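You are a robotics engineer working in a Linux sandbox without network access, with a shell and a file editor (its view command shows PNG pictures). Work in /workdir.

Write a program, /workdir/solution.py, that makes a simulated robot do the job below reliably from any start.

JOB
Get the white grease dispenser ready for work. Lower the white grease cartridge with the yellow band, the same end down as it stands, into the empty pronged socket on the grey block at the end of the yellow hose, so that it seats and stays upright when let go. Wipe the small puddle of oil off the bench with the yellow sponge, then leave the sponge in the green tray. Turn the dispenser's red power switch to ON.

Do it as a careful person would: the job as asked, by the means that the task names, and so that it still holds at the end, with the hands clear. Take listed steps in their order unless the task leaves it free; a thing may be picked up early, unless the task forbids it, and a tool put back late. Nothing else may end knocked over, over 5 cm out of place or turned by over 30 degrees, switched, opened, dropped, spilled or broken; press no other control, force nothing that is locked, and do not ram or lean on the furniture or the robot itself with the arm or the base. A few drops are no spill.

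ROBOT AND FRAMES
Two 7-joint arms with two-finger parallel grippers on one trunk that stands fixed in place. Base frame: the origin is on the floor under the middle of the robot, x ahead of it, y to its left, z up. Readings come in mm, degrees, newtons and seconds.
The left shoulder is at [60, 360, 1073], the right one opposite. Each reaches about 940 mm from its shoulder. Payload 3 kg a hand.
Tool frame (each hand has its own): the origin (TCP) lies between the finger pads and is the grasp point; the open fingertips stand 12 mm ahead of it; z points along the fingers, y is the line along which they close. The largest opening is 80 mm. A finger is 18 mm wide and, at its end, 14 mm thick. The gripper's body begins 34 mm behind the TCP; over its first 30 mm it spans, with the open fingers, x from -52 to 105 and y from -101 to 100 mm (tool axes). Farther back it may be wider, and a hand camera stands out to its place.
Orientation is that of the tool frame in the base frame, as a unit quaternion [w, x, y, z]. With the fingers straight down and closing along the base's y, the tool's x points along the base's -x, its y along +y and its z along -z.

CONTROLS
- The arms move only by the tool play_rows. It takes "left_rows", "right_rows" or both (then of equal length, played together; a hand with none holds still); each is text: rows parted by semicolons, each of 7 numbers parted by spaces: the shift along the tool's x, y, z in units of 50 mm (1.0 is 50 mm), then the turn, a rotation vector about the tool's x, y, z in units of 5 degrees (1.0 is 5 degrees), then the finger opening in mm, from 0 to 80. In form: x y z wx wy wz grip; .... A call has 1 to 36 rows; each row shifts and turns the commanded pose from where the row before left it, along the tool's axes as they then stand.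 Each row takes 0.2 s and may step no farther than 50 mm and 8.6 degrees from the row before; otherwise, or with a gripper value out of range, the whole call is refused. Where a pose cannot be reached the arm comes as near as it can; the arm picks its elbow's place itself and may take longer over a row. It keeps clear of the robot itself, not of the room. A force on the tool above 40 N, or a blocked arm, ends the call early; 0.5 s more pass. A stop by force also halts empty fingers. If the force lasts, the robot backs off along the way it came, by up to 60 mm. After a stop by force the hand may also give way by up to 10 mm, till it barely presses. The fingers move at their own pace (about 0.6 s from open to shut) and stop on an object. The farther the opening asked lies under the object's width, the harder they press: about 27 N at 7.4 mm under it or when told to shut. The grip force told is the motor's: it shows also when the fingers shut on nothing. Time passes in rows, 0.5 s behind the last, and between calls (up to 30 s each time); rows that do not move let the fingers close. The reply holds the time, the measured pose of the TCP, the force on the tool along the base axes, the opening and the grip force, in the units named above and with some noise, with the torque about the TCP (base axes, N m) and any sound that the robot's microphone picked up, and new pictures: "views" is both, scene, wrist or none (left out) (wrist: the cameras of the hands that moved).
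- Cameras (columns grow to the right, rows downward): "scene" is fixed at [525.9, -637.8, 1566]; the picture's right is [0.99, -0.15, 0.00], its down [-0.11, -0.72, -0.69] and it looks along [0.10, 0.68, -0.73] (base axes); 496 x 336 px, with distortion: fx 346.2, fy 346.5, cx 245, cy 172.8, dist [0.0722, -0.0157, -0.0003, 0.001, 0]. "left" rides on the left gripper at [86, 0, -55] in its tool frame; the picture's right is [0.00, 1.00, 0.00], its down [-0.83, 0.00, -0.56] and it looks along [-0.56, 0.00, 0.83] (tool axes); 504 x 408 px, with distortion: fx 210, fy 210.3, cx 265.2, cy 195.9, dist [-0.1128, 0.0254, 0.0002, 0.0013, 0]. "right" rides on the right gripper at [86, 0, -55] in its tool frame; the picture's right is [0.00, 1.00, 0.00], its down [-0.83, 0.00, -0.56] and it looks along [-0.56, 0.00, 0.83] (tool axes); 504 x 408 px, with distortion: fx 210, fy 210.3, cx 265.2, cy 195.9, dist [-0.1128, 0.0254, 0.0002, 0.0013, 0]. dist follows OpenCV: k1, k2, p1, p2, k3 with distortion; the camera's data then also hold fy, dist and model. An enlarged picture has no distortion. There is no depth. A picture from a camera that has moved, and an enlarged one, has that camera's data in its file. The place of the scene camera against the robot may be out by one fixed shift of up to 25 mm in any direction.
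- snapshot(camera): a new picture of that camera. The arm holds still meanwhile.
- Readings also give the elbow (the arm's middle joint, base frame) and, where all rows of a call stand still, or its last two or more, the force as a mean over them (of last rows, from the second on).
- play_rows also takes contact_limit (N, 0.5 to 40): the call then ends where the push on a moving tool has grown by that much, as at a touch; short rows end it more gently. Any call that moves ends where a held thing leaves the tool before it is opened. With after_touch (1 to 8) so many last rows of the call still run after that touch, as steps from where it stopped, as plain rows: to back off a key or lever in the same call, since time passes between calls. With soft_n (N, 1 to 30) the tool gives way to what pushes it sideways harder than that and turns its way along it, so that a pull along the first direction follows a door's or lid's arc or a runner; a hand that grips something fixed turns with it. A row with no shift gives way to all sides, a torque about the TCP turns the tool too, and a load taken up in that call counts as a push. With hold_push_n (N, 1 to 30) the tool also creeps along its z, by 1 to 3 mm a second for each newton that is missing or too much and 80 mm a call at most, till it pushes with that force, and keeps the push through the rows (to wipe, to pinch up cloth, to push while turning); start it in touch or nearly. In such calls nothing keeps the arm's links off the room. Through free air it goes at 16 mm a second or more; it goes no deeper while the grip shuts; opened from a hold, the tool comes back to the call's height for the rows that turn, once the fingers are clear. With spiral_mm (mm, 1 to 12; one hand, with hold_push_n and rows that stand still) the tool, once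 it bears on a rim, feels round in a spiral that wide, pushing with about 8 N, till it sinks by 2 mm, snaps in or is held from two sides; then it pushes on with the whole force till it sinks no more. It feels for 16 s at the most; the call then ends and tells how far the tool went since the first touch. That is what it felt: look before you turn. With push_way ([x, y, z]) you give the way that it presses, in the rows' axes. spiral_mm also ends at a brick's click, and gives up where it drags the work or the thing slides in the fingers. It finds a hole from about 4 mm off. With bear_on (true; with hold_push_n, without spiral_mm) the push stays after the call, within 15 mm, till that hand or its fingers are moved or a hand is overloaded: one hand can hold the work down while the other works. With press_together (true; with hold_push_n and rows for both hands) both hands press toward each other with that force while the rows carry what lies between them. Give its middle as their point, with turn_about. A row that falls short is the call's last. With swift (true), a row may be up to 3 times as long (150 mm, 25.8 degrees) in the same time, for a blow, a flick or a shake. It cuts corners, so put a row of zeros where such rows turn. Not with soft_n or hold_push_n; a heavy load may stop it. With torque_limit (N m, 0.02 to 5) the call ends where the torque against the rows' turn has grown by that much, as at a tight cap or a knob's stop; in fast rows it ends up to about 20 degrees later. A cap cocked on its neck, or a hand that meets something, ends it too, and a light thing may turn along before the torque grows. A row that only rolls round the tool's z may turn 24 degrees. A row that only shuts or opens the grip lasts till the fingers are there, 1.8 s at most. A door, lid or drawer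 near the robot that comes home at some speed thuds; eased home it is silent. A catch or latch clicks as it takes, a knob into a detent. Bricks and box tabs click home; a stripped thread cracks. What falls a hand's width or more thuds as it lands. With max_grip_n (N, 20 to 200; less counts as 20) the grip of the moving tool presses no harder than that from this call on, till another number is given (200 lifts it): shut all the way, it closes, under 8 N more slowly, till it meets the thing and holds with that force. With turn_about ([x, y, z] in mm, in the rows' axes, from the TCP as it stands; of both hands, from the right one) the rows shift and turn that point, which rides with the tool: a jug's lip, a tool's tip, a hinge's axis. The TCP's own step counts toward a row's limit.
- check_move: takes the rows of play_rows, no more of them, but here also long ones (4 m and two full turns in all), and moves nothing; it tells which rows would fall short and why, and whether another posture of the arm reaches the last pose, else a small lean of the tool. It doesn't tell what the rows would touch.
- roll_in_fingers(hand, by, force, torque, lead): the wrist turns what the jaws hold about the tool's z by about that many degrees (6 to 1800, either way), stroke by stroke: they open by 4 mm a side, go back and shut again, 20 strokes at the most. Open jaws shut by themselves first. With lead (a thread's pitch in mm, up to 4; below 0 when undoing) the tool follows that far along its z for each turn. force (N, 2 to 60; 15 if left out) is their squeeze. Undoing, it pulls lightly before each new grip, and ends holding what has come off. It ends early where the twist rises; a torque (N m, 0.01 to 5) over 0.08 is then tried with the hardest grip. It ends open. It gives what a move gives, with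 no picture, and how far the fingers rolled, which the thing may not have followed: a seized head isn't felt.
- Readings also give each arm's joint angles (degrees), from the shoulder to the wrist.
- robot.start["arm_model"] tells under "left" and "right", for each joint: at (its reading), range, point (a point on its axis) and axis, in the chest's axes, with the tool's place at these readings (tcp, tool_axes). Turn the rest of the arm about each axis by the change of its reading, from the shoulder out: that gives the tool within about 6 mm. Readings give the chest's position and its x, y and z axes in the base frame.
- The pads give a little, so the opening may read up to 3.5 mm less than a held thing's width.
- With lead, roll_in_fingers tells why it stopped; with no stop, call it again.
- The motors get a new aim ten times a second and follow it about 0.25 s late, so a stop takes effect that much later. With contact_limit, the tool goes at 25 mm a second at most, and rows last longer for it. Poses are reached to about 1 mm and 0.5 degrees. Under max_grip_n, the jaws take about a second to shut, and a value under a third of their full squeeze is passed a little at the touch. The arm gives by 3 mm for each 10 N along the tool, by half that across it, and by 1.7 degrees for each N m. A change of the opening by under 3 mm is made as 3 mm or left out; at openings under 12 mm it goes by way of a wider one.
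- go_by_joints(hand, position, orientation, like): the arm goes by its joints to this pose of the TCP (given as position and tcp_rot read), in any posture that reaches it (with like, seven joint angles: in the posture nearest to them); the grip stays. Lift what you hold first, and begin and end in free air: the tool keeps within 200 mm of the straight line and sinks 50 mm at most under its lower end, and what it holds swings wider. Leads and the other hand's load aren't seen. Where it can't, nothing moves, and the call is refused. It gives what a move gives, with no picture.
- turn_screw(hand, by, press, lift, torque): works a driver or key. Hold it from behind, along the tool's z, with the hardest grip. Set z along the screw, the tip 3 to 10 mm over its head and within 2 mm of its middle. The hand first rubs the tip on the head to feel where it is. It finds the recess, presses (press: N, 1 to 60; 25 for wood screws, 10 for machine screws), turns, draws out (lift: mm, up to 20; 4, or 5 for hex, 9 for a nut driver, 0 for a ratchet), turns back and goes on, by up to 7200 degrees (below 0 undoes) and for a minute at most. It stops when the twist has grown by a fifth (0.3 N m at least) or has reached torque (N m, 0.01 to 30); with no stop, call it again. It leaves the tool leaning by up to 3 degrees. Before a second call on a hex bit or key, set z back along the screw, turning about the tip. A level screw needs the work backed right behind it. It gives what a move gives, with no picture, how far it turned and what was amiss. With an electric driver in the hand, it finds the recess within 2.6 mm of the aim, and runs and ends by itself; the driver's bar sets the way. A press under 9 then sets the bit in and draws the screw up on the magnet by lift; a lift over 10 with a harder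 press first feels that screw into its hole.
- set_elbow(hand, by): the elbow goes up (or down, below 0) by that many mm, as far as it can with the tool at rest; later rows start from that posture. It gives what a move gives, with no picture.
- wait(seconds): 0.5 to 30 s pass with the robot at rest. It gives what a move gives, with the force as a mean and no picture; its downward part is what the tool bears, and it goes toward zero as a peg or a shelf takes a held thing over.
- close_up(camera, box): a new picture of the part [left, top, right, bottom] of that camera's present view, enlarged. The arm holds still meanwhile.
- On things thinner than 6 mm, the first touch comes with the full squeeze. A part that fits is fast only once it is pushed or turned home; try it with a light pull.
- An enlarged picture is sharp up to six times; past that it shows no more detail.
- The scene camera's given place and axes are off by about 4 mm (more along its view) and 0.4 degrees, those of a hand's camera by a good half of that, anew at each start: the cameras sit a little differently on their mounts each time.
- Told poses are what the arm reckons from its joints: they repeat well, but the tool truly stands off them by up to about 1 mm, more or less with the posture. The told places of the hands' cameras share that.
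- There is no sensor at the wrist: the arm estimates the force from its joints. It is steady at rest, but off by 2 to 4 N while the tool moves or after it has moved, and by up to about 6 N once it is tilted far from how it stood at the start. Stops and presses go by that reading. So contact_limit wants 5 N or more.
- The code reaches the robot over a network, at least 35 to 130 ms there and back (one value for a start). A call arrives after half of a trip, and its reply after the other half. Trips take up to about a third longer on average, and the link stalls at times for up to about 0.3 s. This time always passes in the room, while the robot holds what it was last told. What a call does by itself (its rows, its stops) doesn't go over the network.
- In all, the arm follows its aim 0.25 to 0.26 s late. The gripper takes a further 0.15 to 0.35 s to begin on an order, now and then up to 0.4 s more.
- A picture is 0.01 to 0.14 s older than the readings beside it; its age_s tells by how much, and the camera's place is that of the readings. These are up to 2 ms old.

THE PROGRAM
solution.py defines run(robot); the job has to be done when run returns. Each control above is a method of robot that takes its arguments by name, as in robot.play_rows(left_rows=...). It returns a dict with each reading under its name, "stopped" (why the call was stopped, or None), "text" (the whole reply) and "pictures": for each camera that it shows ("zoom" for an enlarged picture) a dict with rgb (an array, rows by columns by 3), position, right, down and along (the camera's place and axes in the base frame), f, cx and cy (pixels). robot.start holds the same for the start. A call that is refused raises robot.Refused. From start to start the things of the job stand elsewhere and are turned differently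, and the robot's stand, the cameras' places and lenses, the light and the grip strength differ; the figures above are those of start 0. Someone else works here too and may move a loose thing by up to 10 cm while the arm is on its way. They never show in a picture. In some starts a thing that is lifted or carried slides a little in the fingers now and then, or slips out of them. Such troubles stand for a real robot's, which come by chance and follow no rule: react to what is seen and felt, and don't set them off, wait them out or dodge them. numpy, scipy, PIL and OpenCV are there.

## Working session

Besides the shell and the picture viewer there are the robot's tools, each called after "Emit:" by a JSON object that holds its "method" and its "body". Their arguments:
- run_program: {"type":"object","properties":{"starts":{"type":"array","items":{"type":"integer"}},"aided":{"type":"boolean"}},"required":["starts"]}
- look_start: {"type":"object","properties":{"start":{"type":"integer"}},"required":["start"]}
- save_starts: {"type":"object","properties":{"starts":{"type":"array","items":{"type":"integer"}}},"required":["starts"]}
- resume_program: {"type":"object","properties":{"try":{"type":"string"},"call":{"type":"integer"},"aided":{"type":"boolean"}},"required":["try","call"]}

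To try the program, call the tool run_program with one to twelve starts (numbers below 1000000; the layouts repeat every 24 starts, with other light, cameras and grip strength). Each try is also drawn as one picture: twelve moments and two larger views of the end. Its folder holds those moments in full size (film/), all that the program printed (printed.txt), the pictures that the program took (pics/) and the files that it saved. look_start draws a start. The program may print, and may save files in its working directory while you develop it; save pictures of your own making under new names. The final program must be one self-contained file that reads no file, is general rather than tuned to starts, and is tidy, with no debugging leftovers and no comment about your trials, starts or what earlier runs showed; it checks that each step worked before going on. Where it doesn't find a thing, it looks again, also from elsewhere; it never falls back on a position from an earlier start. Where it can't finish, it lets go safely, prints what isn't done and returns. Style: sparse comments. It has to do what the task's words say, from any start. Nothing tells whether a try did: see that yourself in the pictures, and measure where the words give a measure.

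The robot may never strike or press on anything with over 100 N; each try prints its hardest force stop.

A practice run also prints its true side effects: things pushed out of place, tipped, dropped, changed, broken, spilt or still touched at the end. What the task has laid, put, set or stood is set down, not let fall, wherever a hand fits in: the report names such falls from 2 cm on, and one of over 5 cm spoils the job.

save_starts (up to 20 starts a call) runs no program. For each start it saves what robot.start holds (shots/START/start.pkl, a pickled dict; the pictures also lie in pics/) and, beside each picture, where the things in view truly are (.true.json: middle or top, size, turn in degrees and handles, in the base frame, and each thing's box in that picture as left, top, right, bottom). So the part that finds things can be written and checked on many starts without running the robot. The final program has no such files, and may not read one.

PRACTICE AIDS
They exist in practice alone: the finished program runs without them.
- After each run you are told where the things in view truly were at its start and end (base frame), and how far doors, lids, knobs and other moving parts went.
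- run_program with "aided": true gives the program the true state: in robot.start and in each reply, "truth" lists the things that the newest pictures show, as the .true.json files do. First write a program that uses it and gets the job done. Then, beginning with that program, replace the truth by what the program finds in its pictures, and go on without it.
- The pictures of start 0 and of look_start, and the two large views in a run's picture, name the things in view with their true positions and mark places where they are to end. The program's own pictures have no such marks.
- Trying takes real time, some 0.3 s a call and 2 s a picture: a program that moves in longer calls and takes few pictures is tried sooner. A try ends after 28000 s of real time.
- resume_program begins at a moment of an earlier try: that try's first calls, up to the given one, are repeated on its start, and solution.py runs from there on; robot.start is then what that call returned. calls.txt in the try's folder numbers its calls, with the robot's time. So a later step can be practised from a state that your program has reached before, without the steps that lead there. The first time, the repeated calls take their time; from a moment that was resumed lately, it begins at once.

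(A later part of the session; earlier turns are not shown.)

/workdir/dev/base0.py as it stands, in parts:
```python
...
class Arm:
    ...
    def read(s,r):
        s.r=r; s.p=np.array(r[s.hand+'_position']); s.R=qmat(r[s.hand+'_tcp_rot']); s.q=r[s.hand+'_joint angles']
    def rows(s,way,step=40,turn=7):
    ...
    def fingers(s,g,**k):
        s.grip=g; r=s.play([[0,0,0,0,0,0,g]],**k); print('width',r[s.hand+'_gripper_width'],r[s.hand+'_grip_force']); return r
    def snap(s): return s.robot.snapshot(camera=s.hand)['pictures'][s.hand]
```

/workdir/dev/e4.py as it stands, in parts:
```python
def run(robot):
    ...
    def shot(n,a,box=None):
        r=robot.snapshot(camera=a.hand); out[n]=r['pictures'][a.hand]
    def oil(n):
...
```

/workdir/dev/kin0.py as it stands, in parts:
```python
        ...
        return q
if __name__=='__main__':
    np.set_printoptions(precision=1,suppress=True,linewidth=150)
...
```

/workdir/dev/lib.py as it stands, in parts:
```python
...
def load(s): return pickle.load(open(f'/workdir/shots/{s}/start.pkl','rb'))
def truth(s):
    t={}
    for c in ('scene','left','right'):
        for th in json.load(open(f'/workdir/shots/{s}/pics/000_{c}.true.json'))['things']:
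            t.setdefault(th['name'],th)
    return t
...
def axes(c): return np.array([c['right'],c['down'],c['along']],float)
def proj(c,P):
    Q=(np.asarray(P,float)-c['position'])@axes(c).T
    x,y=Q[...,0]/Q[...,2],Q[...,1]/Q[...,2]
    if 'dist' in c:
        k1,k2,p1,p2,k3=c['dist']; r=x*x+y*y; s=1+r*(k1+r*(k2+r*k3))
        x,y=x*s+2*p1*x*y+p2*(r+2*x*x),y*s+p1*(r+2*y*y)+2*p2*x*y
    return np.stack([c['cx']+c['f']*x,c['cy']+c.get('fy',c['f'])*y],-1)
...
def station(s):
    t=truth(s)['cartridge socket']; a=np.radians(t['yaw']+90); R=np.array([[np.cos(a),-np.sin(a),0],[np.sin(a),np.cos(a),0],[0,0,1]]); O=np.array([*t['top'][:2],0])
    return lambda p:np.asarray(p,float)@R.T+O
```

View /workdir/dev/a.png

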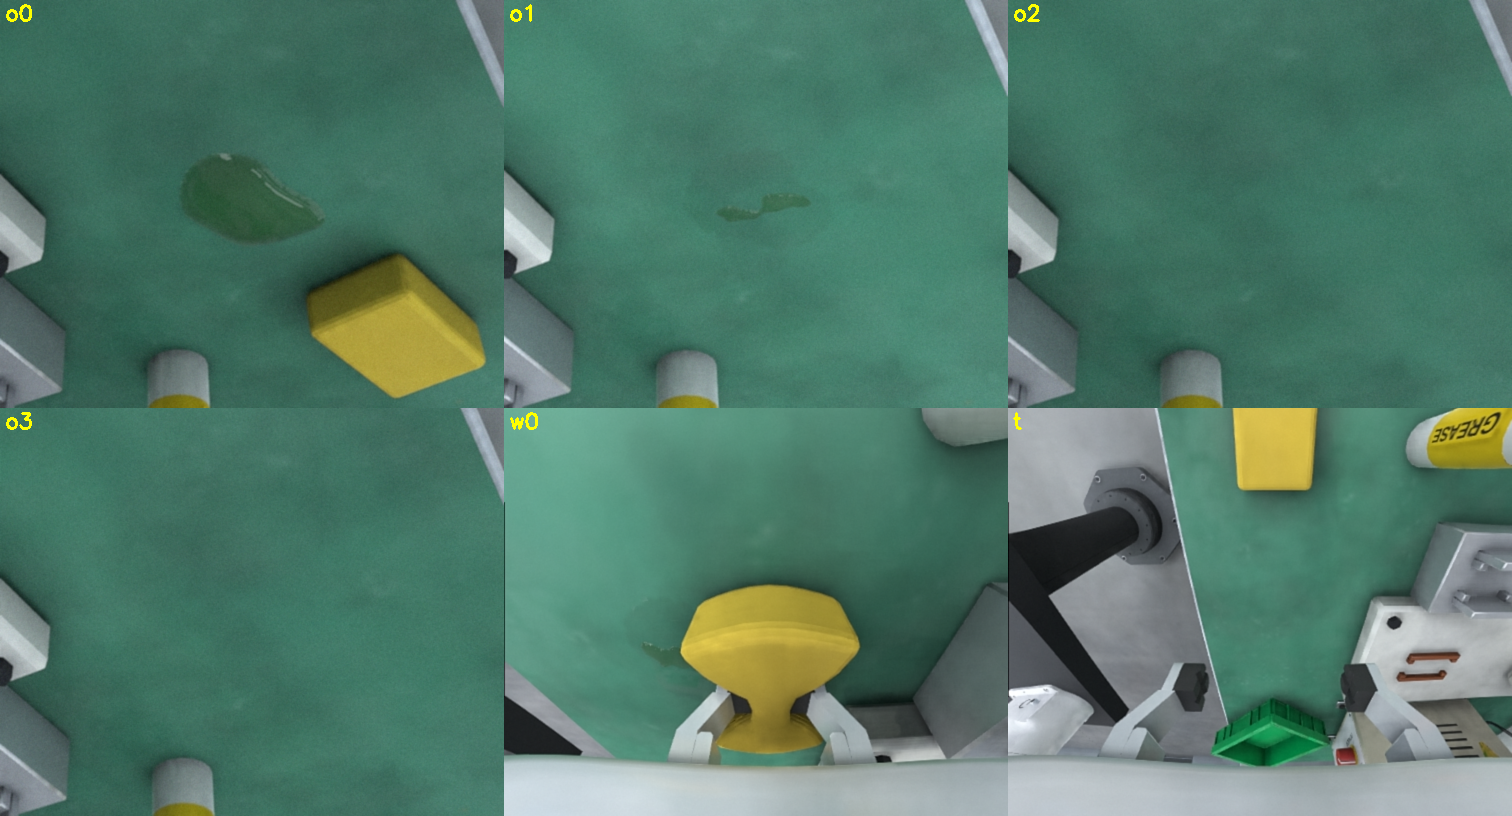

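```bash
mkdir -p /workdir/dev/parts; cd /workdir/dev/parts; cat > 1_geom.py <<'E'
"""Get the grease dispenser ready: seat the cartridge, wipe up the oil, switch the power on.

The bolted-down equipment is fitted to the pictures as one rigid model (the station); the loose
things are found afresh before each use. Every move is first played through on a model of the arm.
Lengths are in mm and angles in degrees. A pose is a pair (position, rotation matrix).
"""
import itertools

import cv2
import numpy as np
from scipy.optimize import least_squares
from scipy.spatial.transform import Rotation

X, Y, Z = np.eye(3)

# Station frame: origin on the floor under the socket, x into the bench, y to the left.
BENCH, BENCH_FRONT, SEAT, PRONG_TOP = 820.0, -315.0, 860.0, 892.0
STATION = {
    'block': ((-48.5, -43.5, BENCH), (48.5, 43.5, SEAT)),
    'plate': ((-100, -245, BENCH), (240, -45, 845)),
    'dispenser': ((-80, -465, BENCH), (180, -265, 1060)),
    'pot box': ((-80, 320, BENCH), (180, 490, 1060)),
    'left prong': ((-28.5, 21.5, SEAT), (28.5, 28.5, PRONG_TOP)),
    'right prong': ((-28.5, -28.5, SEAT), (28.5, -21.5, PRONG_TOP)),
    'rails': ((-30, -165, 845), (30, -125, 857)),
    'column': ((150, -190, 845), (240, -100, 1045)),
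    'head': ((-48, -192, 1040), (240, -98, 1118)),
    'nozzle': ((-12, -157, 960), (12, -133, 1040)),
    'cylinder': ((-35, -180, 1118), (35, -110, 1235)),
    'lamps': ((-58, -430, 1060), (-20, -300, 1090)),
    'knob': ((-108, -336, 890), (-80, -306, 920)),
    'button': ((-98, -420, 894), (-80, -398, 916)),
    'pot knob': ((-108, 390, 890), (-80, 420, 920)),
    'pot lamps': ((-58, 340, 1060), (-20, 470, 1090)),
    'pot': ((-90, 510, BENCH), (110, 720, 990)),
    'press': ((-130, -1150, BENCH), (370, -690, 1400)),
    'wall': ((370, -1500, BENCH), (450, 1500, 1800)),
}
KNOB_FACE, POT_KNOB_FACE = np.array([-107.0, -321.0, 905.0]), np.array([-107.0, 405.0, 905.0])
KNOB_RADIUS, KNOB_LENGTH = 14.0, 26.0
POINTER_ON = 45.0

TUBE_LENGTH, TUBE_RADIUS = 125.0, 18.5
BAND, CAP = (31.0, 91.0), (115.0, 125.0)
SPONGE = np.array([86.0, 56.0, 30.0])
TRAY, TRAY_WALL, TRAY_FLOOR = np.array([200.0, 150.0, 50.0]), 9.0, 4.0

# Tool frame: palm, rear box, camera, camera stalk and flange.
HAND = [((-21, -101, -60), (21, 101, -34)), ((-29, -101, -103), (29, 101, -60)),
        ((-52, -21, -84), (-29, 21, -42)), ((70, -17, -86), (105, 17, -52)),
        ((29, -6, -104), (72, 6, -80)), ((-44, -88, -150), (44, 100, -106))]


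def unit(v):
    return np.asarray(v, float) / np.linalg.norm(v)


def spin(vector):
    return cv2.Rodrigues(np.asarray(vector, float))[0]


def spin_between(start, end):
    return Rotation.from_matrix(end @ start.T).as_rotvec()


def turn(axis, degrees):
    return spin(unit(axis) * np.radians(degrees))


def swing(start, end):
    """The smallest rotation that takes one direction to another."""
    normal = np.cross(start, end)
    return spin(normal / (np.linalg.norm(normal) + 1e-12) * np.radians(angle(start, end)))


def angle(a, b):
    return np.degrees(np.arccos(np.clip(unit(a) @ unit(b), -1, 1)))


def heading(v):
    return np.degrees(np.arctan2(v[1], v[0]))


def aim(azimuth, pitch, roll=0):
    """Fingers pointing along the azimuth, pitched down; with no roll the camera is underneath."""
    return turn(Z, azimuth) @ turn(Y, pitch + 90) @ turn(Z, roll)


def placed(pose, points):
    return np.asarray(points, float) @ pose[1].T + pose[0]


def local(pose, points):
    return (np.asarray(points, float) - pose[0]) @ pose[1]


def shifted(pose, by):
    return pose[0] + by, pose[1]


def flat_pose(x, y, yaw, z=0.0):
    return np.array([x, y, z], float), turn(Z, yaw)


def corners(low, high):
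    return np.array(list(itertools.product(*zip(low, high))), float)


def lattice(low, high, spacing):
    """Points over the faces of a box."""
    ticks = [np.linspace(a, b, int(np.ceil((b - a) / spacing)) + 1) for a, b in zip(low, high)]
    points = np.stack(np.meshgrid(*ticks), -1).reshape(-1, 3)
    return points[(np.isclose(points, low) | np.isclose(points, high)).any(1)]


def rings(radius, heights, count=36):
    a = np.linspace(0, 2 * np.pi, count, endpoint=False)
    return np.vstack([np.c_[radius * np.cos(a), radius * np.sin(a), np.full(count, h)] for h in heights])


def upright_bounds(size):
    return size * [-0.5, -0.5, 0], size * [0.5, 0.5, 1]


def finger_bounds(opening):
    """The tip and the thicker root of each finger."""
    half = opening / 2
    parts = [((-9.5, half, -12), (9.5, half + 14, 12)), ((-10.5, half, -34), (10.5, half + 26, -12))]
    return parts + [((a[0], -b[1], a[2]), (b[0], -a[1], b[2])) for a, b in parts]


class Boxes:
    """Solid boxes, each given as (pose, low corner, high corner)."""

    def __init__(self, boxes):
        self.boxes = [(pose, np.asarray(low, float), np.asarray(high, float)) for pose, low, high in boxes]

    def __add__(self, other):
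        return Boxes(self.boxes + other.boxes)

    def gap(self, points, radii=0.0, far=40.0):
        """The least distance from the points (or balls) to any box, counted up to far."""
        least = far
        reach = far + np.max(radii)
        near_low, near_high = points.min(0) - reach, points.max(0) + reach
        for pose, low, high in self.boxes:
            middle, half = placed(pose, (low + high) / 2), np.abs(pose[1]) @ (high - low) / 2
            if (middle + half < near_low).any() or (middle - half > near_high).any():
                continue
            p = local(pose, points)
            out = np.maximum(np.maximum(low - p, p - high), 0)
            least = min(least, np.min(np.sqrt(np.einsum('ij,ij->i', out, out)) - radii))
        return least

    def hide(self, eye, points):
        """Which points lie behind a box, seen from the eye."""
        hidden = np.zeros(len(points), bool)
        for pose, low, high in self.boxes:
            start = local(pose, eye)
            way = local(pose, points) - start + 1e-9
            a, b = (low + 0.5 - start) / way, (high - 0.5 - start) / way
            enter, leave = np.minimum(a, b).max(1), np.maximum(a, b).min(1)
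            hidden |= (enter < leave) & (enter < 1) & (leave > 0)
        return hidden


def station_boxes(station, without=()):
    return Boxes([(station, *bounds) for name, bounds in STATION.items() if name not in without])


def tray_boxes(tray):
    (x, y, z), wall = TRAY * [0.5, 0.5, 1], TRAY_WALL
    return Boxes([(tray, (-x, -y, 0), (x, wall - y, z)), (tray, (-x, y - wall, 0), (x, y, z)),
                  (tray, (-x, -y, 0), (wall - x, y, z)), (tray, (x - wall, -y, 0), (x, y, z))])


def tube_boxes(tube):
    return Boxes([(tube, (-TUBE_RADIUS, -TUBE_RADIUS, 0), (TUBE_RADIUS, TUBE_RADIUS, TUBE_LENGTH))])


def sponge_boxes(sponge):
    return Boxes([(sponge, -SPONGE / 2, SPONGE / 2)])


E
cat > 2_vision.py <<'E'
class Picture:
    """A camera picture with its projection and its colour classes."""

    def __init__(self, data, tool=None, opening=80.0):
        self.eye = np.array(data['position'], float)
        self.axes = np.array([data['right'], data['down'], data['along']], float)
        self.focal = np.array([data['f'], data.get('fy', data['f'])], float)
        self.centre = np.array([data['cx'], data['cy']], float)
        self.dist = np.array(data.get('dist', np.zeros(5)), float)
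        self.rgb = cv2.GaussianBlur(np.asarray(data['rgb'], np.float32), (0, 0), 0.7)
        self.height, self.width = self.rgb.shape[:2]
        self.on_hand = tool is not None
        self.clear = self.past_hand(tool, opening) if self.on_hand else np.ones(self.rgb.shape[:2], bool)
        r, g, b = (self.rgb[..., i] + 2 for i in range(3))
        self.greenness = g - r
        self.red_ratio, self.blue_ratio = red, blue = r / g, b / g
        lit = self.clear & (self.rgb.max(2) > 30)
        self.green = lit & (red < 0.78) & (blue < 1.0)
        self.tray = lit & (red < 0.45) & (blue < 0.72)
        self.yellow = lit & (red > 0.9) & (red < 1.42) & (blue < 0.52)
        self.orange = lit & (red > 1.42) & (red < 3.0) & (blue < 0.66)
        self.red = lit & (red > 1.8) & (blue > 0.66)
        self.white = lit & (red > 0.8) & (red < 1.2) & (blue > 0.75)

    def past_hand(self, tool, opening):
        """Which pixels are not covered by the camera's own gripper."""
        columns, rows = np.meshgrid(np.arange(1.5, self.width, 4), np.arange(1.5, self.height, 4))
        far = self.eye + 500 * self.rays(np.c_[columns.ravel(), rows.ravel()])
        parts = finger_bounds(opening) + [((-21, -140, -103), (21, 140, -34))]
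        gripper = Boxes([(tool, np.subtract(low, 3), np.add(high, 3)) for low, high in parts])
        covered = gripper.hide(self.eye, far).reshape(rows.shape).astype(np.uint8)
        return cv2.resize(covered, (self.width, self.height), interpolation=cv2.INTER_NEAREST) == 0

    def ideal(self, points):
        """Image-plane coordinates of points, without the lens distortion."""
        p = (np.asarray(points, float) - self.eye) @ self.axes.T
        return p[..., :2] / np.maximum(p[..., 2:], 1.0)

    def project(self, points):
        x, y = np.moveaxis(np.clip(self.ideal(points), -2.5, 2.5), -1, 0)
        k1, k2, p1, p2, k3 = self.dist
        r2 = x * x + y * y
        scale = np.maximum(1 + r2 * (k1 + r2 * (k2 + r2 * k3)), 0.7)
        bent = np.stack([x * scale + 2 * p1 * x * y + p2 * (r2 + 2 * x * x),
                         y * scale + 2 * p2 * x * y + p1 * (r2 + 2 * y * y)], -1)
        return bent * self.focal + self.centre

    def undistort(self, pixels):
        bent = (np.asarray(pixels, float).reshape(-1, 1, 2) - self.centre) / self.focal
        stop = (cv2.TERM_CRITERIA_COUNT, 12, 0)
        return cv2.undistortPointsIter(bent, np.eye(3), self.dist, None, None, stop).reshape(-1, 2)

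    def rays(self, pixels):
        ideal = self.undistort(pixels)
        rays = np.c_[ideal, np.ones(len(ideal))] @ self.axes
        return rays / np.linalg.norm(rays, axis=1, keepdims=True)

    def at_height(self, pixels, z):
        rays = self.rays(pixels)
        return self.eye + rays * ((z - self.eye[2]) / np.minimum(rays[:, 2:], -1e-3))

    def pick(self, mask, pixels, margin=0):
        """The mask at the pixels; False outside the picture."""
        column, row = np.moveaxis(np.round(pixels).astype(int), -1, 0)
        inside = (column >= margin) & (column < self.width - margin) & (row >= margin) & (row < self.height - margin)
        return inside & mask[np.clip(row, 0, self.height - 1), np.clip(column, 0, self.width - 1)]

    def sample(self, image, pixels):
        return cv2.remap(image, pixels.astype(np.float32), None, cv2.INTER_LINEAR, borderMode=cv2.BORDER_REPLICATE)

    def sees(self, points, occluders=None):
        visible = self.pick(self.clear, self.project(points), 3)
        return visible if occluders is None else visible & ~occluders.hide(self.eye, points)

    def cover(self, points, grow=0):
        """The pixels covered by the convex hull of the points."""
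        mask = np.zeros((self.height, self.width), np.uint8)
        cv2.fillConvexPoly(mask, cv2.convexHull(np.round(self.project(points)).astype(np.int32)), 1)
        return grown(mask, grow)

    def scale(self, point):
        """Pixels per mm at a point."""
        return self.focal[0] / max((point - self.eye) @ self.axes[2], 20.0)


def disc(radius):
    return cv2.getStructuringElement(cv2.MORPH_ELLIPSE, (2 * int(radius) + 1,) * 2)


def grown(mask, radius):
    return cv2.dilate(mask.astype(np.uint8), disc(radius)) > 0


def opened(mask, radius):
    return cv2.morphologyEx(mask.astype(np.uint8), cv2.MORPH_OPEN, disc(radius)) > 0


def blobs(mask, least, most=8):
    """The largest patches of a mask, as (mask, middle)."""
    count, labels, stats, middles = cv2.connectedComponentsWithStats(mask.astype(np.uint8))
    order = sorted(range(1, count), key=lambda i: -stats[i, cv2.CC_STAT_AREA])
    return [(labels == i, middles[i]) for i in order[:most] if stats[i, cv2.CC_STAT_AREA] >= least]


def outline(mask):
    found = cv2.findContours(mask.astype(np.uint8), cv2.RETR_EXTERNAL, cv2.CHAIN_APPROX_NONE)[0]
    return np.vstack(found).reshape(-1, 2).astype(float)


def fit_outlines(guess, parts, occluders=None, prior=None):
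    """Fit convex parts to their masks by matching how far each reaches in many directions.

    A part is (picture, mask, function from the parameters to the part's visible points).
    Returns the parameters and the typical misfit in pixels.
    """
    directions = rings(1, [0], 32)[:, :2].T
    parts = [(pic, (pic.undistort(outline(mask)) @ directions).max(0), shape) for pic, mask, shape in parts if mask.any()]
    values, misfit = np.array(guess, float), np.inf
    for softness in (4.0, 1.0):
        trusted = []
        for pic, _, shape in parts:
            points = shape(values)
            trusted.append(pic.sees(points[(pic.ideal(points) @ directions).argmax(0)], occluders))
        if sum(t.sum() for t in trusted) < 8:
            return values, np.inf

        def misses(v):
            return np.concatenate([((pic.ideal(shape(v)) @ directions).max(0) - reach)[use] * pic.focal[0]
                                   for (pic, reach, shape), use in zip(parts, trusted)])

        values = least_squares(lambda v: np.r_[misses(v), prior(v) if prior else []], values, loss='cauchy',
                               f_scale=softness, x_scale='jac', max_nfev=30).x
        misfit = np.median(np.abs(misses(values)))
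    return values, misfit


def share(hits, among):
    return (hits & among).sum() / max(among.sum(), 1)


def in_work_area(station, point):
    x, y, _ = local(station, point)
    return BENCH_FRONT - 20 < x < 370 and -620 < y < 900


def station_score(pictures, stations):
    """How well each station pose explains where the pictures show green mat, from -1 to 1."""
    mat = np.vstack([lattice((-300, -520, BENCH), (-120, 700, BENCH), 45), lattice((-90, 80, BENCH), (300, 270, BENCH), 40)])
    other = np.vstack([lattice((-360, -520, BENCH), (-330, 700, BENCH), 40), lattice((-85, -230, 845), (60, -60, 845), 30),
                       lattice((-80, -450, 880), (-80, -280, 1040), 30), lattice((-80, 335, 840), (-80, 475, 1040), 35)])
    points, sign = np.vstack([mat, other]), np.r_[np.ones(len(mat)), -np.ones(len(other))]
    world = np.array([placed(s, points) for s in stations])
    agree, seen = np.zeros(len(stations)), np.zeros(len(stations))
    for pic in pictures:
        pixels = pic.project(world)
        visible = pic.pick(pic.clear, pixels)
        agree += (visible * sign * (2 * pic.pick(pic.green, pixels) - 1)).sum(1)
        seen += visible.sum(1)
    return agree / np.maximum(seen, 0.4 * len(points) * len(pictures))


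def station_edges(eye, names, spacing):
    """Points on the equipment's outline seen from the eye, with a step along it and one towards the mat."""
    line = np.linspace((BENCH_FRONT, -500, BENCH), (BENCH_FRONT, 800, BENCH), 60)
    found = [(line, line + Y, line + X)] if 'bench' in names else []
    for low, high in (np.array(STATION[name], float) for name in names if name in STATION):
        for along, side_a, side_b in itertools.product(range(3), (0, 1), (0, 1)):
            a, b = (along + 1) % 3, (along + 2) % 3
            start = low.copy()
            start[a], start[b] = (low, high)[side_a][a], (low, high)[side_b][b]
            outward = np.zeros(3)
            outward[a], outward[b] = 2 * side_a - 1, 2 * side_b - 1
            facing = (eye - start) * outward > 0
            if facing[a] != facing[b]:
                step = np.eye(3)[along]
                points = start + np.arange(4, high[along] - low[along] - 3, spacing)[:, None] * step
                found.append((points, points + step, points + outward))
    return [np.vstack(column) for column in zip(*found)]


def edge_offsets(pic, station, names, spacing, window):
    """Edge points of the station, their normals in the picture, and where the mat really begins."""
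    points, ahead, outward = station_edges(local(station, pic.eye), names, spacing)
    use = pic.sees(placed(station, points), station_boxes(station))
    if not use.any():
        return points[use], np.zeros((0, 2)), np.zeros((0, 2))
    points = points[use]
    pixels, ahead, outward = (pic.project(placed(station, p)) for p in (points, ahead[use], outward[use]))
    normals = (ahead - pixels) @ np.array([[0, 1], [-1, 0]])
    normals *= np.sign(((outward - pixels) * normals).sum(1, keepdims=True) + 1e-9)
    normals /= np.linalg.norm(normals, axis=1, keepdims=True) + 1e-9
    steps = np.arange(-window - 3, window + 3.1, 0.5)
    track = pixels[:, None] + steps[:, None] * normals[:, None]
    profile = pic.sample(pic.greenness, track)
    rise = np.zeros_like(profile)
    rise[:, 2:-2] = np.maximum(profile[:, 4:] - profile[:, :-4], 0)
    plain, green = pic.pick(pic.clear & ~pic.green & ~pic.yellow, track), pic.pick(pic.green & ~pic.tray, track)
    strength = rise[:, 6:-6] * (plain[:, :-12] & green[:, 12:])
    peak = strength.argmax(1) + 6
    around = peak[:, None] + np.arange(-3, 4)
    weight = np.take_along_axis(rise, around, 1) ** 2 + 1e-9
    offset = (weight * steps[around]).sum(1) / weight.sum(1)
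    good = strength.max(1) > 4
    return points[good], normals[good], (pixels + offset[:, None] * normals)[good]


def fit_station(pictures, station, names, spacing, windows):
    """Refine the station's pose on its outline against the mat; also returns how many points fit."""
    values, fitting = np.array([*station[0][:2], heading(station[1][:, 0])]), 0
    for window in windows:
        found = [(pic, *edge_offsets(pic, flat_pose(*values), names, spacing, window)) for pic in pictures]

        def misses(v):
            return np.concatenate([((pic.project(placed(flat_pose(*v), points)) - targets) * normals).sum(1)
                                   for pic, points, normals, targets in found])

        if len(misses(values)) < 20:
            return station, 0
        start = values
        values = least_squares(lambda v: np.r_[misses(v), (v - start) * 0.05], start, loss='soft_l1', f_scale=window / 5).x
        fitting = (np.abs(misses(values)) < windows[-1] / 2).sum()
    return flat_pose(*values), fitting


def find_station(pictures):
    """Try each red spot as either power knob, at every bearing, and refine the best pose."""
    guesses = []
    for pic in pictures:
        for _, middle in blobs(pic.red, 12):
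            spot = pic.at_height(middle, KNOB_FACE[2])[0]
            for knob, yaw in itertools.product((KNOB_FACE, POT_KNOB_FACE), range(-90, 91, 3)):
                rotation = turn(Z, yaw)
                guess = ((spot - rotation @ (knob + 8 * X)) * [1, 1, 0], rotation)
                if -1300 < local(guess, np.zeros(3))[0] < BENCH_FRONT - 150:
                    guesses.append(guess)
    if not guesses:
        return None
    station = guesses[station_score(pictures, guesses).argmax()]
    near = [pic for pic in pictures if pic.on_hand]
    station, fitting = fit_station(near, station, ('bench', 'block', 'plate', 'dispenser', 'pot box'), 10, (14, 8, 4, 3))
    return station if fitting > 60 and station_score(near, [station])[0] > 0.55 else None


def tube_side(eye, tube, span, radius=TUBE_RADIUS):
    """The rims of a stretch of a cylinder, as far as they face the eye."""
    x, y, _ = local(tube, eye)
    half = np.arccos(min(radius / max(np.hypot(x, y), 1e-6), 1.0))
    a = np.arctan2(y, x) + np.linspace(-half, half, 19)
    return placed(tube, np.vstack([np.c_[radius * np.cos(a), radius * np.sin(a), np.full(19, h)] for h in span]))


def tube_cap(eye, tube):
    side = tube_side(eye, tube, CAP, TUBE_RADIUS + 0.5)
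    if local(tube, eye)[2] < TUBE_LENGTH:
        return side
    return np.vstack([side, placed(tube, rings(TUBE_RADIUS + 0.5, [TUBE_LENGTH]))])


def tube_score(pic, tube, occluders):
    """How well the picture shows cap, band and white body where this pose puts them; None if it can't tell."""
    stretches = [(pic.orange, (117, 123)), (pic.yellow, np.linspace(36, 86, 6)), (pic.white, (8, 22, 97, 109))]
    shares = []
    for mask, heights in stretches:
        points = rings(TUBE_RADIUS, heights, 24)
        normals = points * [1, 1, 0] / TUBE_RADIUS
        if mask is pic.orange:
            top = np.vstack([rings(r, [TUBE_LENGTH], 12) for r in (6, 13)])
            points, normals = np.vstack([points, top]), np.vstack([normals, np.tile(Z, (len(top), 1))])
        sight = local(tube, pic.eye) - points
        facing = (sight * normals).sum(1) > 0.25 * np.linalg.norm(sight, axis=1)
        visible = facing & pic.sees(placed(tube, points), occluders)
        if visible.sum() >= 6:
            shares.append(share(pic.pick(mask, pic.project(placed(tube, points))), visible))
    return np.mean(shares) if len(shares) >= 2 else None


def fit_tube(pictures, guess, pose_of, occluders, prior=None):
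    """Fit the cartridge's band and cap; pose_of turns the parameters into its pose (origin at the foot)."""
    values = guess
    for slack in (14, 5):
        tube, parts = pose_of(values), []
        for pic in pictures:
            room = 2 + slack * pic.scale(placed(tube, 80 * Z))
            near_band = pic.cover(placed(tube, rings(TUBE_RADIUS, BAND, 12)), room) & pic.yellow
            band = grown(opened(near_band & (pic.blue_ratio < 0.25), 1), 3) & near_band
            cap = opened(pic.cover(placed(tube, rings(TUBE_RADIUS, CAP, 12)), room) & pic.orange, 1)
            parts += [(pic, band, lambda v, eye=pic.eye: tube_side(eye, pose_of(v), BAND))]
            parts += [(pic, mask, lambda v, eye=pic.eye: tube_cap(eye, pose_of(v))) for mask, _ in blobs(cap, 12, 1)]
        values, misfit = fit_outlines(values, parts, occluders, prior)
    tube = pose_of(values)
    scores = [s for s in (tube_score(pic, tube, occluders) for pic in pictures) if s is not None]
    return tube, (np.mean(scores) - 0.05 * misfit if scores else -1.0)


def standing_tube(v):
    return np.array([v[0], v[1], BENCH]), np.eye(3)


def lying_tube(v):
    rotation = turn(Z, v[2]) @ turn(Y, 90)
    return np.array([v[0], v[1], BENCH + TUBE_RADIUS]) - 60 * rotation[:, 2], rotation


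def fit_free_tube(pictures, near, occluders):
    """Fit the cartridge's place and lean, starting from a pose near by."""
    def pose_of(v):
        rotation = near[1] @ spin(np.radians([v[3], v[4], 0]))
        return placed(near, 80 * Z) + v[:3] - 80 * rotation[:, 2], rotation
    return fit_tube(pictures, np.zeros(5), pose_of, occluders, lambda v: 0.03 * v)


def find_tube(pic, station):
    """The cartridge standing or lying on the bench, or None."""
    occluders, found = station_boxes(station), []
    bands = [middle for _, middle in blobs(opened(pic.yellow & (pic.blue_ratio < 0.3), 1), 15)]
    for _, cap in blobs(opened(pic.orange, 1), 12):
        guesses = [(pic.at_height(cap, BENCH + 121)[0, :2], standing_tube)] if pic.eye[2] > BENCH + 150 else []
        for band in bands:
            guesses.append((pic.at_height(band, BENCH + 66)[0, :2], standing_tube))
            top, middle = pic.at_height([cap, band], BENCH + 26)
            if 35 < np.linalg.norm(top - middle) < 90:
                guesses.append((np.r_[middle[:2], heading(top - middle)], lying_tube))
        for guess, pose_of in guesses:
            tube = pose_of(guess)
            top = placed(tube, 120 * Z)
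            if in_work_area(station, tube[0]) and np.linalg.norm(pic.project(top) - cap) < 4 + 30 * pic.scale(top):
                found.append(fit_tube([pic], guess, pose_of, occluders))
    tube, score = max(found, key=lambda f: f[1], default=(None, 0))
    return tube if score > 0.62 else None


def fit_flat_box(pic, mask, shape, top, occluders):
    """Fit place and yaw of a box-like thing to its mask; returns its pose on the floor plane and the overlap."""
    (x, y), (a, b), yaw = cv2.minAreaRect(pic.at_height(outline(mask), top)[:, :2].astype(np.float32))
    yaw += 0 if a > b else 90
    parts = [(pic, mask, lambda v: placed(flat_pose(*v), shape))]
    fits = [fit_outlines([x, y, yaw + extra], parts, occluders) for extra in (0, 90)]
    values, misfit = min(fits, key=lambda f: f[1])
    pose = flat_pose(*values)
    covered = pic.cover(placed(pose, shape)) & pic.clear
    if misfit > 1.2 + 2 * pic.scale(placed(pose, top * Z)) or pic.sees(placed(pose, shape), None).mean() < 0.6:
        return pose, 0.0
    return pose, share(mask, covered | mask)


def find_tray(pic, station):
    """The tray's pose (origin under its middle), or None."""
    x, y, z = TRAY * [0.5, 0.5, 1]
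    shape = np.vstack([corners((-x, -y, z - 6), (x, y, z)), corners((4 - x, 4 - y, 0), (x - 4, y - 4, 0))]) + BENCH * Z
    mask = pic.tray & ~pic.cover(placed(station, corners(*STATION['button'])), 1)
    mask = opened(cv2.morphologyEx(mask.astype(np.uint8), cv2.MORPH_CLOSE, disc(2)), 2)
    found = [fit_flat_box(pic, blob, shape, BENCH + 40, station_boxes(station)) for blob, middle in blobs(mask, 400, 3)
             if in_work_area(station, pic.at_height(middle, BENCH + 25)[0])]
    tray, overlap = max(found, key=lambda f: f[1], default=(None, 0))
    return shifted(tray, BENCH * Z) if overlap > 0.55 else None


def find_sponge(pic, station, tube=None):
    """The sponge's pose (origin in its middle), lying flat or on a side, or None."""
    mask = pic.yellow & (pic.blue_ratio < 0.48)
    if tube is not None:
        mask &= ~pic.cover(placed(tube, rings(TUBE_RADIUS, (0, TUBE_LENGTH), 12)), 2)
    occluders = station_boxes(station) + (tube_boxes(tube) if tube is not None else Boxes([]))
    found = []
    for blob, middle in blobs(opened(mask, 2), 80, 4):
        if not in_work_area(station, pic.at_height(middle, BENCH + 25)[0]):
            continue
        for lie, doubt in ((np.eye(3), 0.0), (turn(X, 90), 0.06), (turn(Y, 90), 0.06)):
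            size = np.abs(lie) @ SPONGE
            pose, overlap = fit_flat_box(pic, blob, corners(*upright_bounds(size - 1.5)) + BENCH * Z, BENCH + size[2], occluders)
            found.append(((pose[0] + (BENCH + size[2] / 2) * Z, pose[1] @ lie), overlap - doubt))
    sponge, overlap = max(found, key=lambda f: f[1], default=(None, 0))
    return sponge if overlap > 0.66 else None


def find_oil(pic, station, occluders, least=300):
    """Points of the largest olive patch on the mat (least is its area in mm2), and the mat that was in view."""
    x, y = np.meshgrid(np.arange(BENCH_FRONT + 6, 150, 2.0), np.arange(-520, 520, 2.0))
    points = placed(station, np.stack([x, y, np.full_like(x, BENCH)], -1))
    pixels = pic.project(points)
    sight = points - pic.eye
    steep = -sight[..., 2] > 0.4 * np.linalg.norm(sight, axis=-1)
    foreign = pic.tray & (pic.red_ratio < 0.38) | pic.yellow | pic.orange | (pic.red_ratio > 0.8) & (pic.blue_ratio < 0.68)
    foreign = grown(pic.pick(opened(foreign, 1), pixels), 4)
    mat = steep & ~foreign & pic.sees(points.reshape(-1, 3), occluders).reshape(x.shape)
    mat &= pic.pick(pic.green & (pic.red_ratio > 0.44), pixels)
    if mat.sum() < 500:
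        return None, points[mat]
    colour = cv2.GaussianBlur(pic.sample(pic.rgb, pixels) * mat[..., None], (0, 0), 1.0) + 1e-3
    blue = np.log(colour[..., 2] / colour[..., 1])
    tint = (np.median(blue[mat]) - blue) * mat
    for blob, _ in blobs(opened(tint > 0.09, 1), least / 4, 4):
        if np.percentile(tint[blob], 75) > 0.13:
            return points[blob], points[mat]
    return None, points[mat]


def find_knob(pic, station):
    """The middle of the dispenser knob's face and its pointer's angle, clockwise from straight up; or None."""
    def knob_at(v):
        return placed(station, KNOB_FACE + [0, v[0], v[1]]), station[1] @ turn(Y, 90)

    body = rings(KNOB_RADIUS, (0, KNOB_LENGTH))
    scale = pic.scale(knob_at((0, 0))[0])
    near = pic.cover(placed(knob_at((0, 0)), body), 12 * scale)
    red = opened(near & (pic.red | pic.orange & (pic.red_ratio > 2.3)), 1)
    if red.sum() < 0.5 * np.pi * (KNOB_RADIUS * scale) ** 2:
        return None
    values, misfit = fit_outlines([0, 0], [(pic, red, lambda v: placed(knob_at(v), body))])
    if misfit > 1 + 1.5 * scale:
        return None
    face = knob_at(values)[0]
    degrees = np.arange(-180, 180, 2.0)
    ways = np.c_[np.zeros(180), -np.sin(np.radians(degrees)), np.cos(np.radians(degrees))] @ station[1].T
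    spokes = face - 0.5 * station[1][:, 0] + ways[:, None] * np.linspace(5, 11.5, 8)[:, None]
    paleness = pic.sample(1 / pic.red_ratio, pic.project(spokes)).mean(1)
    paleness -= np.median(paleness)
    if paleness.max() < 0.15:
        return None
    weight = np.maximum(paleness - paleness.max() / 2, 0)
    return face, np.degrees(np.angle(weight @ np.exp(1j * np.radians(degrees))))


E
cd ..; cat > tv.py <<'E'
from lib import *
import sys,time
exec(open('parts/1_geom.py').read()); exec(open('parts/2_vision.py').read())
np.set_printoptions(precision=1,suppress=True,linewidth=190)
def pics(d):
    o={}
    for c in ('left','right'):
        w,x,y,z=d[c+'_tcp_rot']; o[c]=Picture(d['pictures'][c],(np.array(d[c+'_position']),Rotation.from_quat([x,y,z,w]).as_matrix()),d[c+'_gripper_width'])
    o['scene']=Picture(d['pictures']['scene']); return o
def wrap(a,m=180): return (a+m/2)%m-m/2
if __name__=='__main__':
  for s in range(int(sys.argv[1]),int(sys.argv[2])):
    d=load(s); t=truth(s); t0=time.time(); P=pics(d)
    st=find_station(list(P.values())); k=t['cartridge socket']
    if st is None: print(s,'NO STATION'); continue
    out=[f"{s} st {st[0][:2]-k['top'][:2]} {heading(st[1][:,0])-k['yaw']-90:.1f} {station_score([P['left'],P['right']],[st])[0]:.2f} {time.time()-t0:.1f}s"]
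    tb={c:find_tube(p,st) for c,p in P.items()}
    out.append('tube '+' '.join('-' if v is None else str(v[0][:2]-t['grease cartridge']['centre'][:2])+('L' if v[1][2,2]<.5 else '') for v in tb.values()))
    cs=np.array(t['sponge']['corners']); e=cs[1]-cs[0] if np.linalg.norm(cs[1]-cs[0])>70 else cs[2]-cs[1]
    v=[find_sponge(p,st,tb[c]) for c,p in P.items()]
    out.append('sp '+' '.join('-' if x is None else str(np.r_[x[0][:2]-t['sponge']['centre'][:2],wrap(heading(x[1][:,0])-heading(e))])+('L' if x[1][2,2]<.5 else '') for x in v))
    v=[find_tray(p,st) for p in P.values()]
    out.append('tray '+' '.join('-' if x is None else str(np.r_[x[0][:2]-t['parts tray']['centre'][:2],wrap(heading(x[1][:,0])-t['parts tray']['yaw'])]) for x in v))
    v=find_oil(P['left'],st,station_boxes(st))[0]
    out.append('oil '+('-' if v is None else f'{local(st,v).mean(0)[:2]} {4*len(v)}'))
    print(' | '.join(out).replace('  ',' ').replace('  ',' '),f'{time.time()-t0:.1f}s')
E
python3 tv.py 0 24
```

```text
0 st [-0.4 -1.1] -0.0 0.90 0.2s | tube [ 2.2 -0.4] [-0. 0.8] [-12.6 27. ] | sp [1.2 0.6 3.1] [ 4.1 -1.7 11.7] [-16.5 29.9 -4.7] | tray - [ 5.8 -0.3 1.1] [-14.8 8.8 0.6] | oil [-188.3 -2.4] 2884 0.9s
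1 st [-2.5 0.4] 0.1 0.95 0.1s | tube - - - | sp [-0.6 -1.2 0.3] - [16.7 3.9 2.2] | tray [ 3.5 -6.8 -3.1] [ 4.7 2.3 -1.1] [25.6 6.2 1. ] | oil [-185.2 -8. ] 2644 0.7s
2 st [-1.7 -1.9] 0.3 0.92 0.2s | tube [-0.4 0.3] [-0.7 -0.1] - | sp [-1.3 -1. 1.9] [ 0.9 1.2 -1.4] [ 8.4 -5. 0.2] | tray [-0.9 -2. -0.9] [ 2.5 -2.2 1.5] [12.6 -4.7 -0.4] | oil [-188.8 -3.3] 2968 0.8s
3 st [1.2 2.3] 0.2 0.91 0.2s | tube [3.2 3.4] - [24. 48.1] | sp [ 0.6 3.4 -1.7] [3.9 2.4 1. ] [26.4 50.6 -7. ] | tray - [4.3 0.3 0.5] [21.6 26.7 -0.1] | oil [-188.2 -4.7] 2852 0.9s
4 st [-0.6 -0.2] 0.1 0.91 0.2s | tube [ 0.5 -1. ] [2.2 5.2] [10.8 -2.9] | sp [ 2.2 -1. -0.6] [1.1 3. 0.1] [ 9.8 -3.4 -0.8] | tray [-0.3 -3.3 -0.7] [ 0.3 1.4 -0.7] [33.5 2.6 12.7] | oil [-188.2 -5.1] 2860 0.9s
5 st [ 0.3 -2.8] 0.2 0.92 0.1s | tube [-0.6 -3.4] [4.6 3.1] [42.9 16.1] | sp [-0.2 -2.5 -1. ] [ 2.6 -1.5 -1. ] [36.3 10.5 -2.3] | tray [ 11.3 -18.4 83.4] [ 2.9 -0.4 -0.1] [31.4 -3.9 -1.8] | oil [-188.5 -4.8] 2892 0.8s
6 st [ 2.8 -0. ] -0.2 0.91 0.2s | tube [5.9 1.1] [3.9 6.7] [14.7 16.4] | sp [3.6 0.9 1.1] [ 4.7 5. -1. ] [14.8 19.9 -3. ] | tray [ 0.2 4. -0.6] [3.7 2.1 0.6] [13.7 15.1 -2.5] | oil [-188.2 -4.1] 2824 0.9s
7 st [-1.5 -2.1] 0.1 0.89 0.1s | tube [ 0.2 -1.8] - [-14.5 13.1] | sp [-1.4 -1.8 3.5] [ 0.3 3.1 -5.1] [-13.8 15.5 0.4] | tray [ 0.7 -1.6 0.8] [ 1.8 -1.4 -0.8] - | oil [-188.6 -4.5] 2988 0.9s
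8 st [-0.1 3.2] 0.3 0.90 0.2s | tube [ 4.1 -3.7] [5.3 8.6] [-2.1 11.7] | sp [-0.4 -3.7 -0.4] [ 2.1 9.7 -0.8] [-3.2 12.6 -0.5] | tray [-0.9 -6. -0.3] [ 6.2 -2.6 1.2] [-1.9 7.4 -0.2] | oil [-187.2 -13.1] 2940 0.9s
9 st [-3. -3.1] 0.3 0.90 0.2s | tube [-3.4 0.9] [-0.7 1.6] [0.4 1.1] | sp [-3.7 0.1 3.5] [ 1. 2.7 -0.3] [-1.6 5.2 -2. ] | tray [ 2.2 0.4 -1. ] [ 1.1 -0.9 2. ] [ -1.9 -10.9 -0.3] | oil [-188.8 -0.4] 2912 0.8s
10 st [-1.3 -1.2] -0.1 0.93 0.1s | tube [ 1.9 -0.8] - [4.9 1.6] | sp [-0.7 -1.1 -0.8] [1.1 8.5 2.1] [ 3.9 5. -3.2] | tray - [-0.3 0.7 -1.2] [ 3. -8.2 0. ] | oil [-188.2 -6.1] 3008 0.9s
11 st [-1.5 -0.6] -0.0 0.89 0.2s | tube [ 2. -0.7] [-2.8 2.9] [29.1 29.6] | sp [ 1.2 -0.5 4.8] [ 0.2 5.2 -0.8] [26.3 29.8 -2.7] | tray [ 3.8 -0.7 72. ] [-2.8 1.1 -0.4] [21.9 7.7 -0.2] | oil [-187.3 -4.2] 2964 0.9s
12 st [-1.7 -2.1] 0.3 0.90 0.2s | tube [-3.1 0.2] [5.3 1.4] [-11.8 10.1] | sp [-3.6 0.3 -1.1] [ 2.8 0.8 -4.6] [-9.4 7.9 -1.3] | tray - [ 1.8 -0.3 -0.6] [63.5 12.1 6. ] | oil [-189.7 -1.7] 2876 1.0s
13 st [-0.7 0.2] 0.2 0.89 0.2s | tube [ 1.7 -3. ] [-5. -2.4] [12.1 2.9] | sp [ 0.1 -3.2 2.9] [-1.5 2.5 -2.6] [12.3 2.9 1. ] | tray [ 2.1 -8. 0.4] [ 1.4 -1.2 1.5] [ 8.3 7.6 -4.9] | oil [-187.4 -8.8] 3076 0.8s
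14 st [ 0.7 -2. ] 0.1 0.95 0.1s | tube [-0.6 -6.5] - [-19.6 2.5] | sp [ 1.2 -2. -0.5] - [-21. -1.2 0.1] | tray [ 1.8 -0. -0.7] [-0.8 -0.1 0.1] [-14. -7.8 0.4] | oil [-188.9 -5. ] 2716 0.6s
15 st [-2.5 -4.9] -0.3 0.89 0.2s | tube [2.1 1.7] [-2.6 -2.2] [ 7.4 -5.9] | sp [0.4 1.7 1.9] [-0.5 0.7 -2. ] - | tray [2.2 1. 0.7] [-2.2 -2.4 -0.3] - | oil [-187.1 0.7] 2940 0.9s
16 st [1.7 1.8] 0.0 0.89 0.2s | tube [ 5.9 -1.2] [ 7.6 15.2] - | sp [ 4.6 -1.8 0.2] - [ 4.5 13. 0.1] | tray [ 4.2 -6.6 -1. ] [ 3.3 2.3 -0.1] [ 3.3 16.2 -1.4] | oil [-186.5 -8.9] 2988 0.9s
17 st [-2.4 -1.8] -0.0 0.93 0.1s | tube [-1.1 -1.7] - [ 2.8 -21.7] | sp [-1.8 -1.2 -1.2] [-13.7 -13.6 86. ] - | tray [23.1 -6.9 83. ] [ 1.7 -3.6 -1.9] [ 4.1 -35.5 -0.2] | oil [-188.1 -4.1] 3032 0.9s
18 st [-2. -0.6] 0.1 0.91 0.1s | tube [0.5 2.5] - [ 1.7 14. ] | sp [-1.6 2.2 -0.3] [ 0.7 0.8 -0.9] [ 3.2 10.5 1.2] | tray - [ 2.1 -1. -1.4] [ 4.6 19.7 -2.5] | oil [-189.2 -1.4] 3060 0.9s
19 st [-0.2 0.7] 0.1 0.91 0.2s | tube [1.6 0.2] - [ -5.1 -18. ] | sp [-0.8 -1.4 0.8] [ 2.5 3.3 -3.4] [ -4.3 -12.4 -1.8] | tray [ 1. -1.8 0.9] [ 2.3 -1.3 -0.4] [ -8.1 -23.6 1.6] | oil [-188.2 -7.2] 2992 1.0s
20 st [-3.4 3.9] 0.0 0.94 0.1s | tube [-1.4 2.6] - [-6.4 -2. ] | sp [ 3. -0.1 -2.4] - [-7.2 -7.8 -2.1] | tray [-2.9 0.7 1.3] [-1.5 -0.9 -0.2] [-13.4 3.3 -5.1] | oil [-189.5 -7.5] 2880 0.8s
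21 st [-0.7 -1. ] -0.0 0.91 0.1s | tube [ 1.2 -4. ] [-5.5 2.7] [14. 10.] | sp [-0.4 -2.1 1. ] [-1.2 2.6 6.2] [13.7 11.8 -0.2] | tray [ 8.2 -22.7 86.1] [1.5 3.1 1.2] [15. 8.8 -0.4] | oil [-188.4 -6.8] 3032 0.9s
22 st [-0.5 3.6] -0.1 0.92 0.2s | tube [3. 0.5] - [-10.2 13.9] | sp [ 4.1 0.9 -1. ] [-2.9 4.3 -3.9] [-10.1 15.5 -1. ] | tray [3.6 3.1 2.1] [-2.2 1.4 -0.4] [-12.8 2.9 -1.7] | oil [-187.4 -7.8] 2872 0.9s
23 st [ 0.2 -3.6] 0.2 0.92 0.1s | tube [ 2.3 -2.1] [ 3. -0.2] [12. 31.8] | sp [-0.4 -1.8 -0.6] [ 5.7 2. -0.9] [14.2 31. -4.2] | tray [ 0.6 -4.1 0.1] [ 3.4 -0.9 0.1] [11.6 23.3 73.8] | oil [-187.3 -3.6] 2864 0.9s
```

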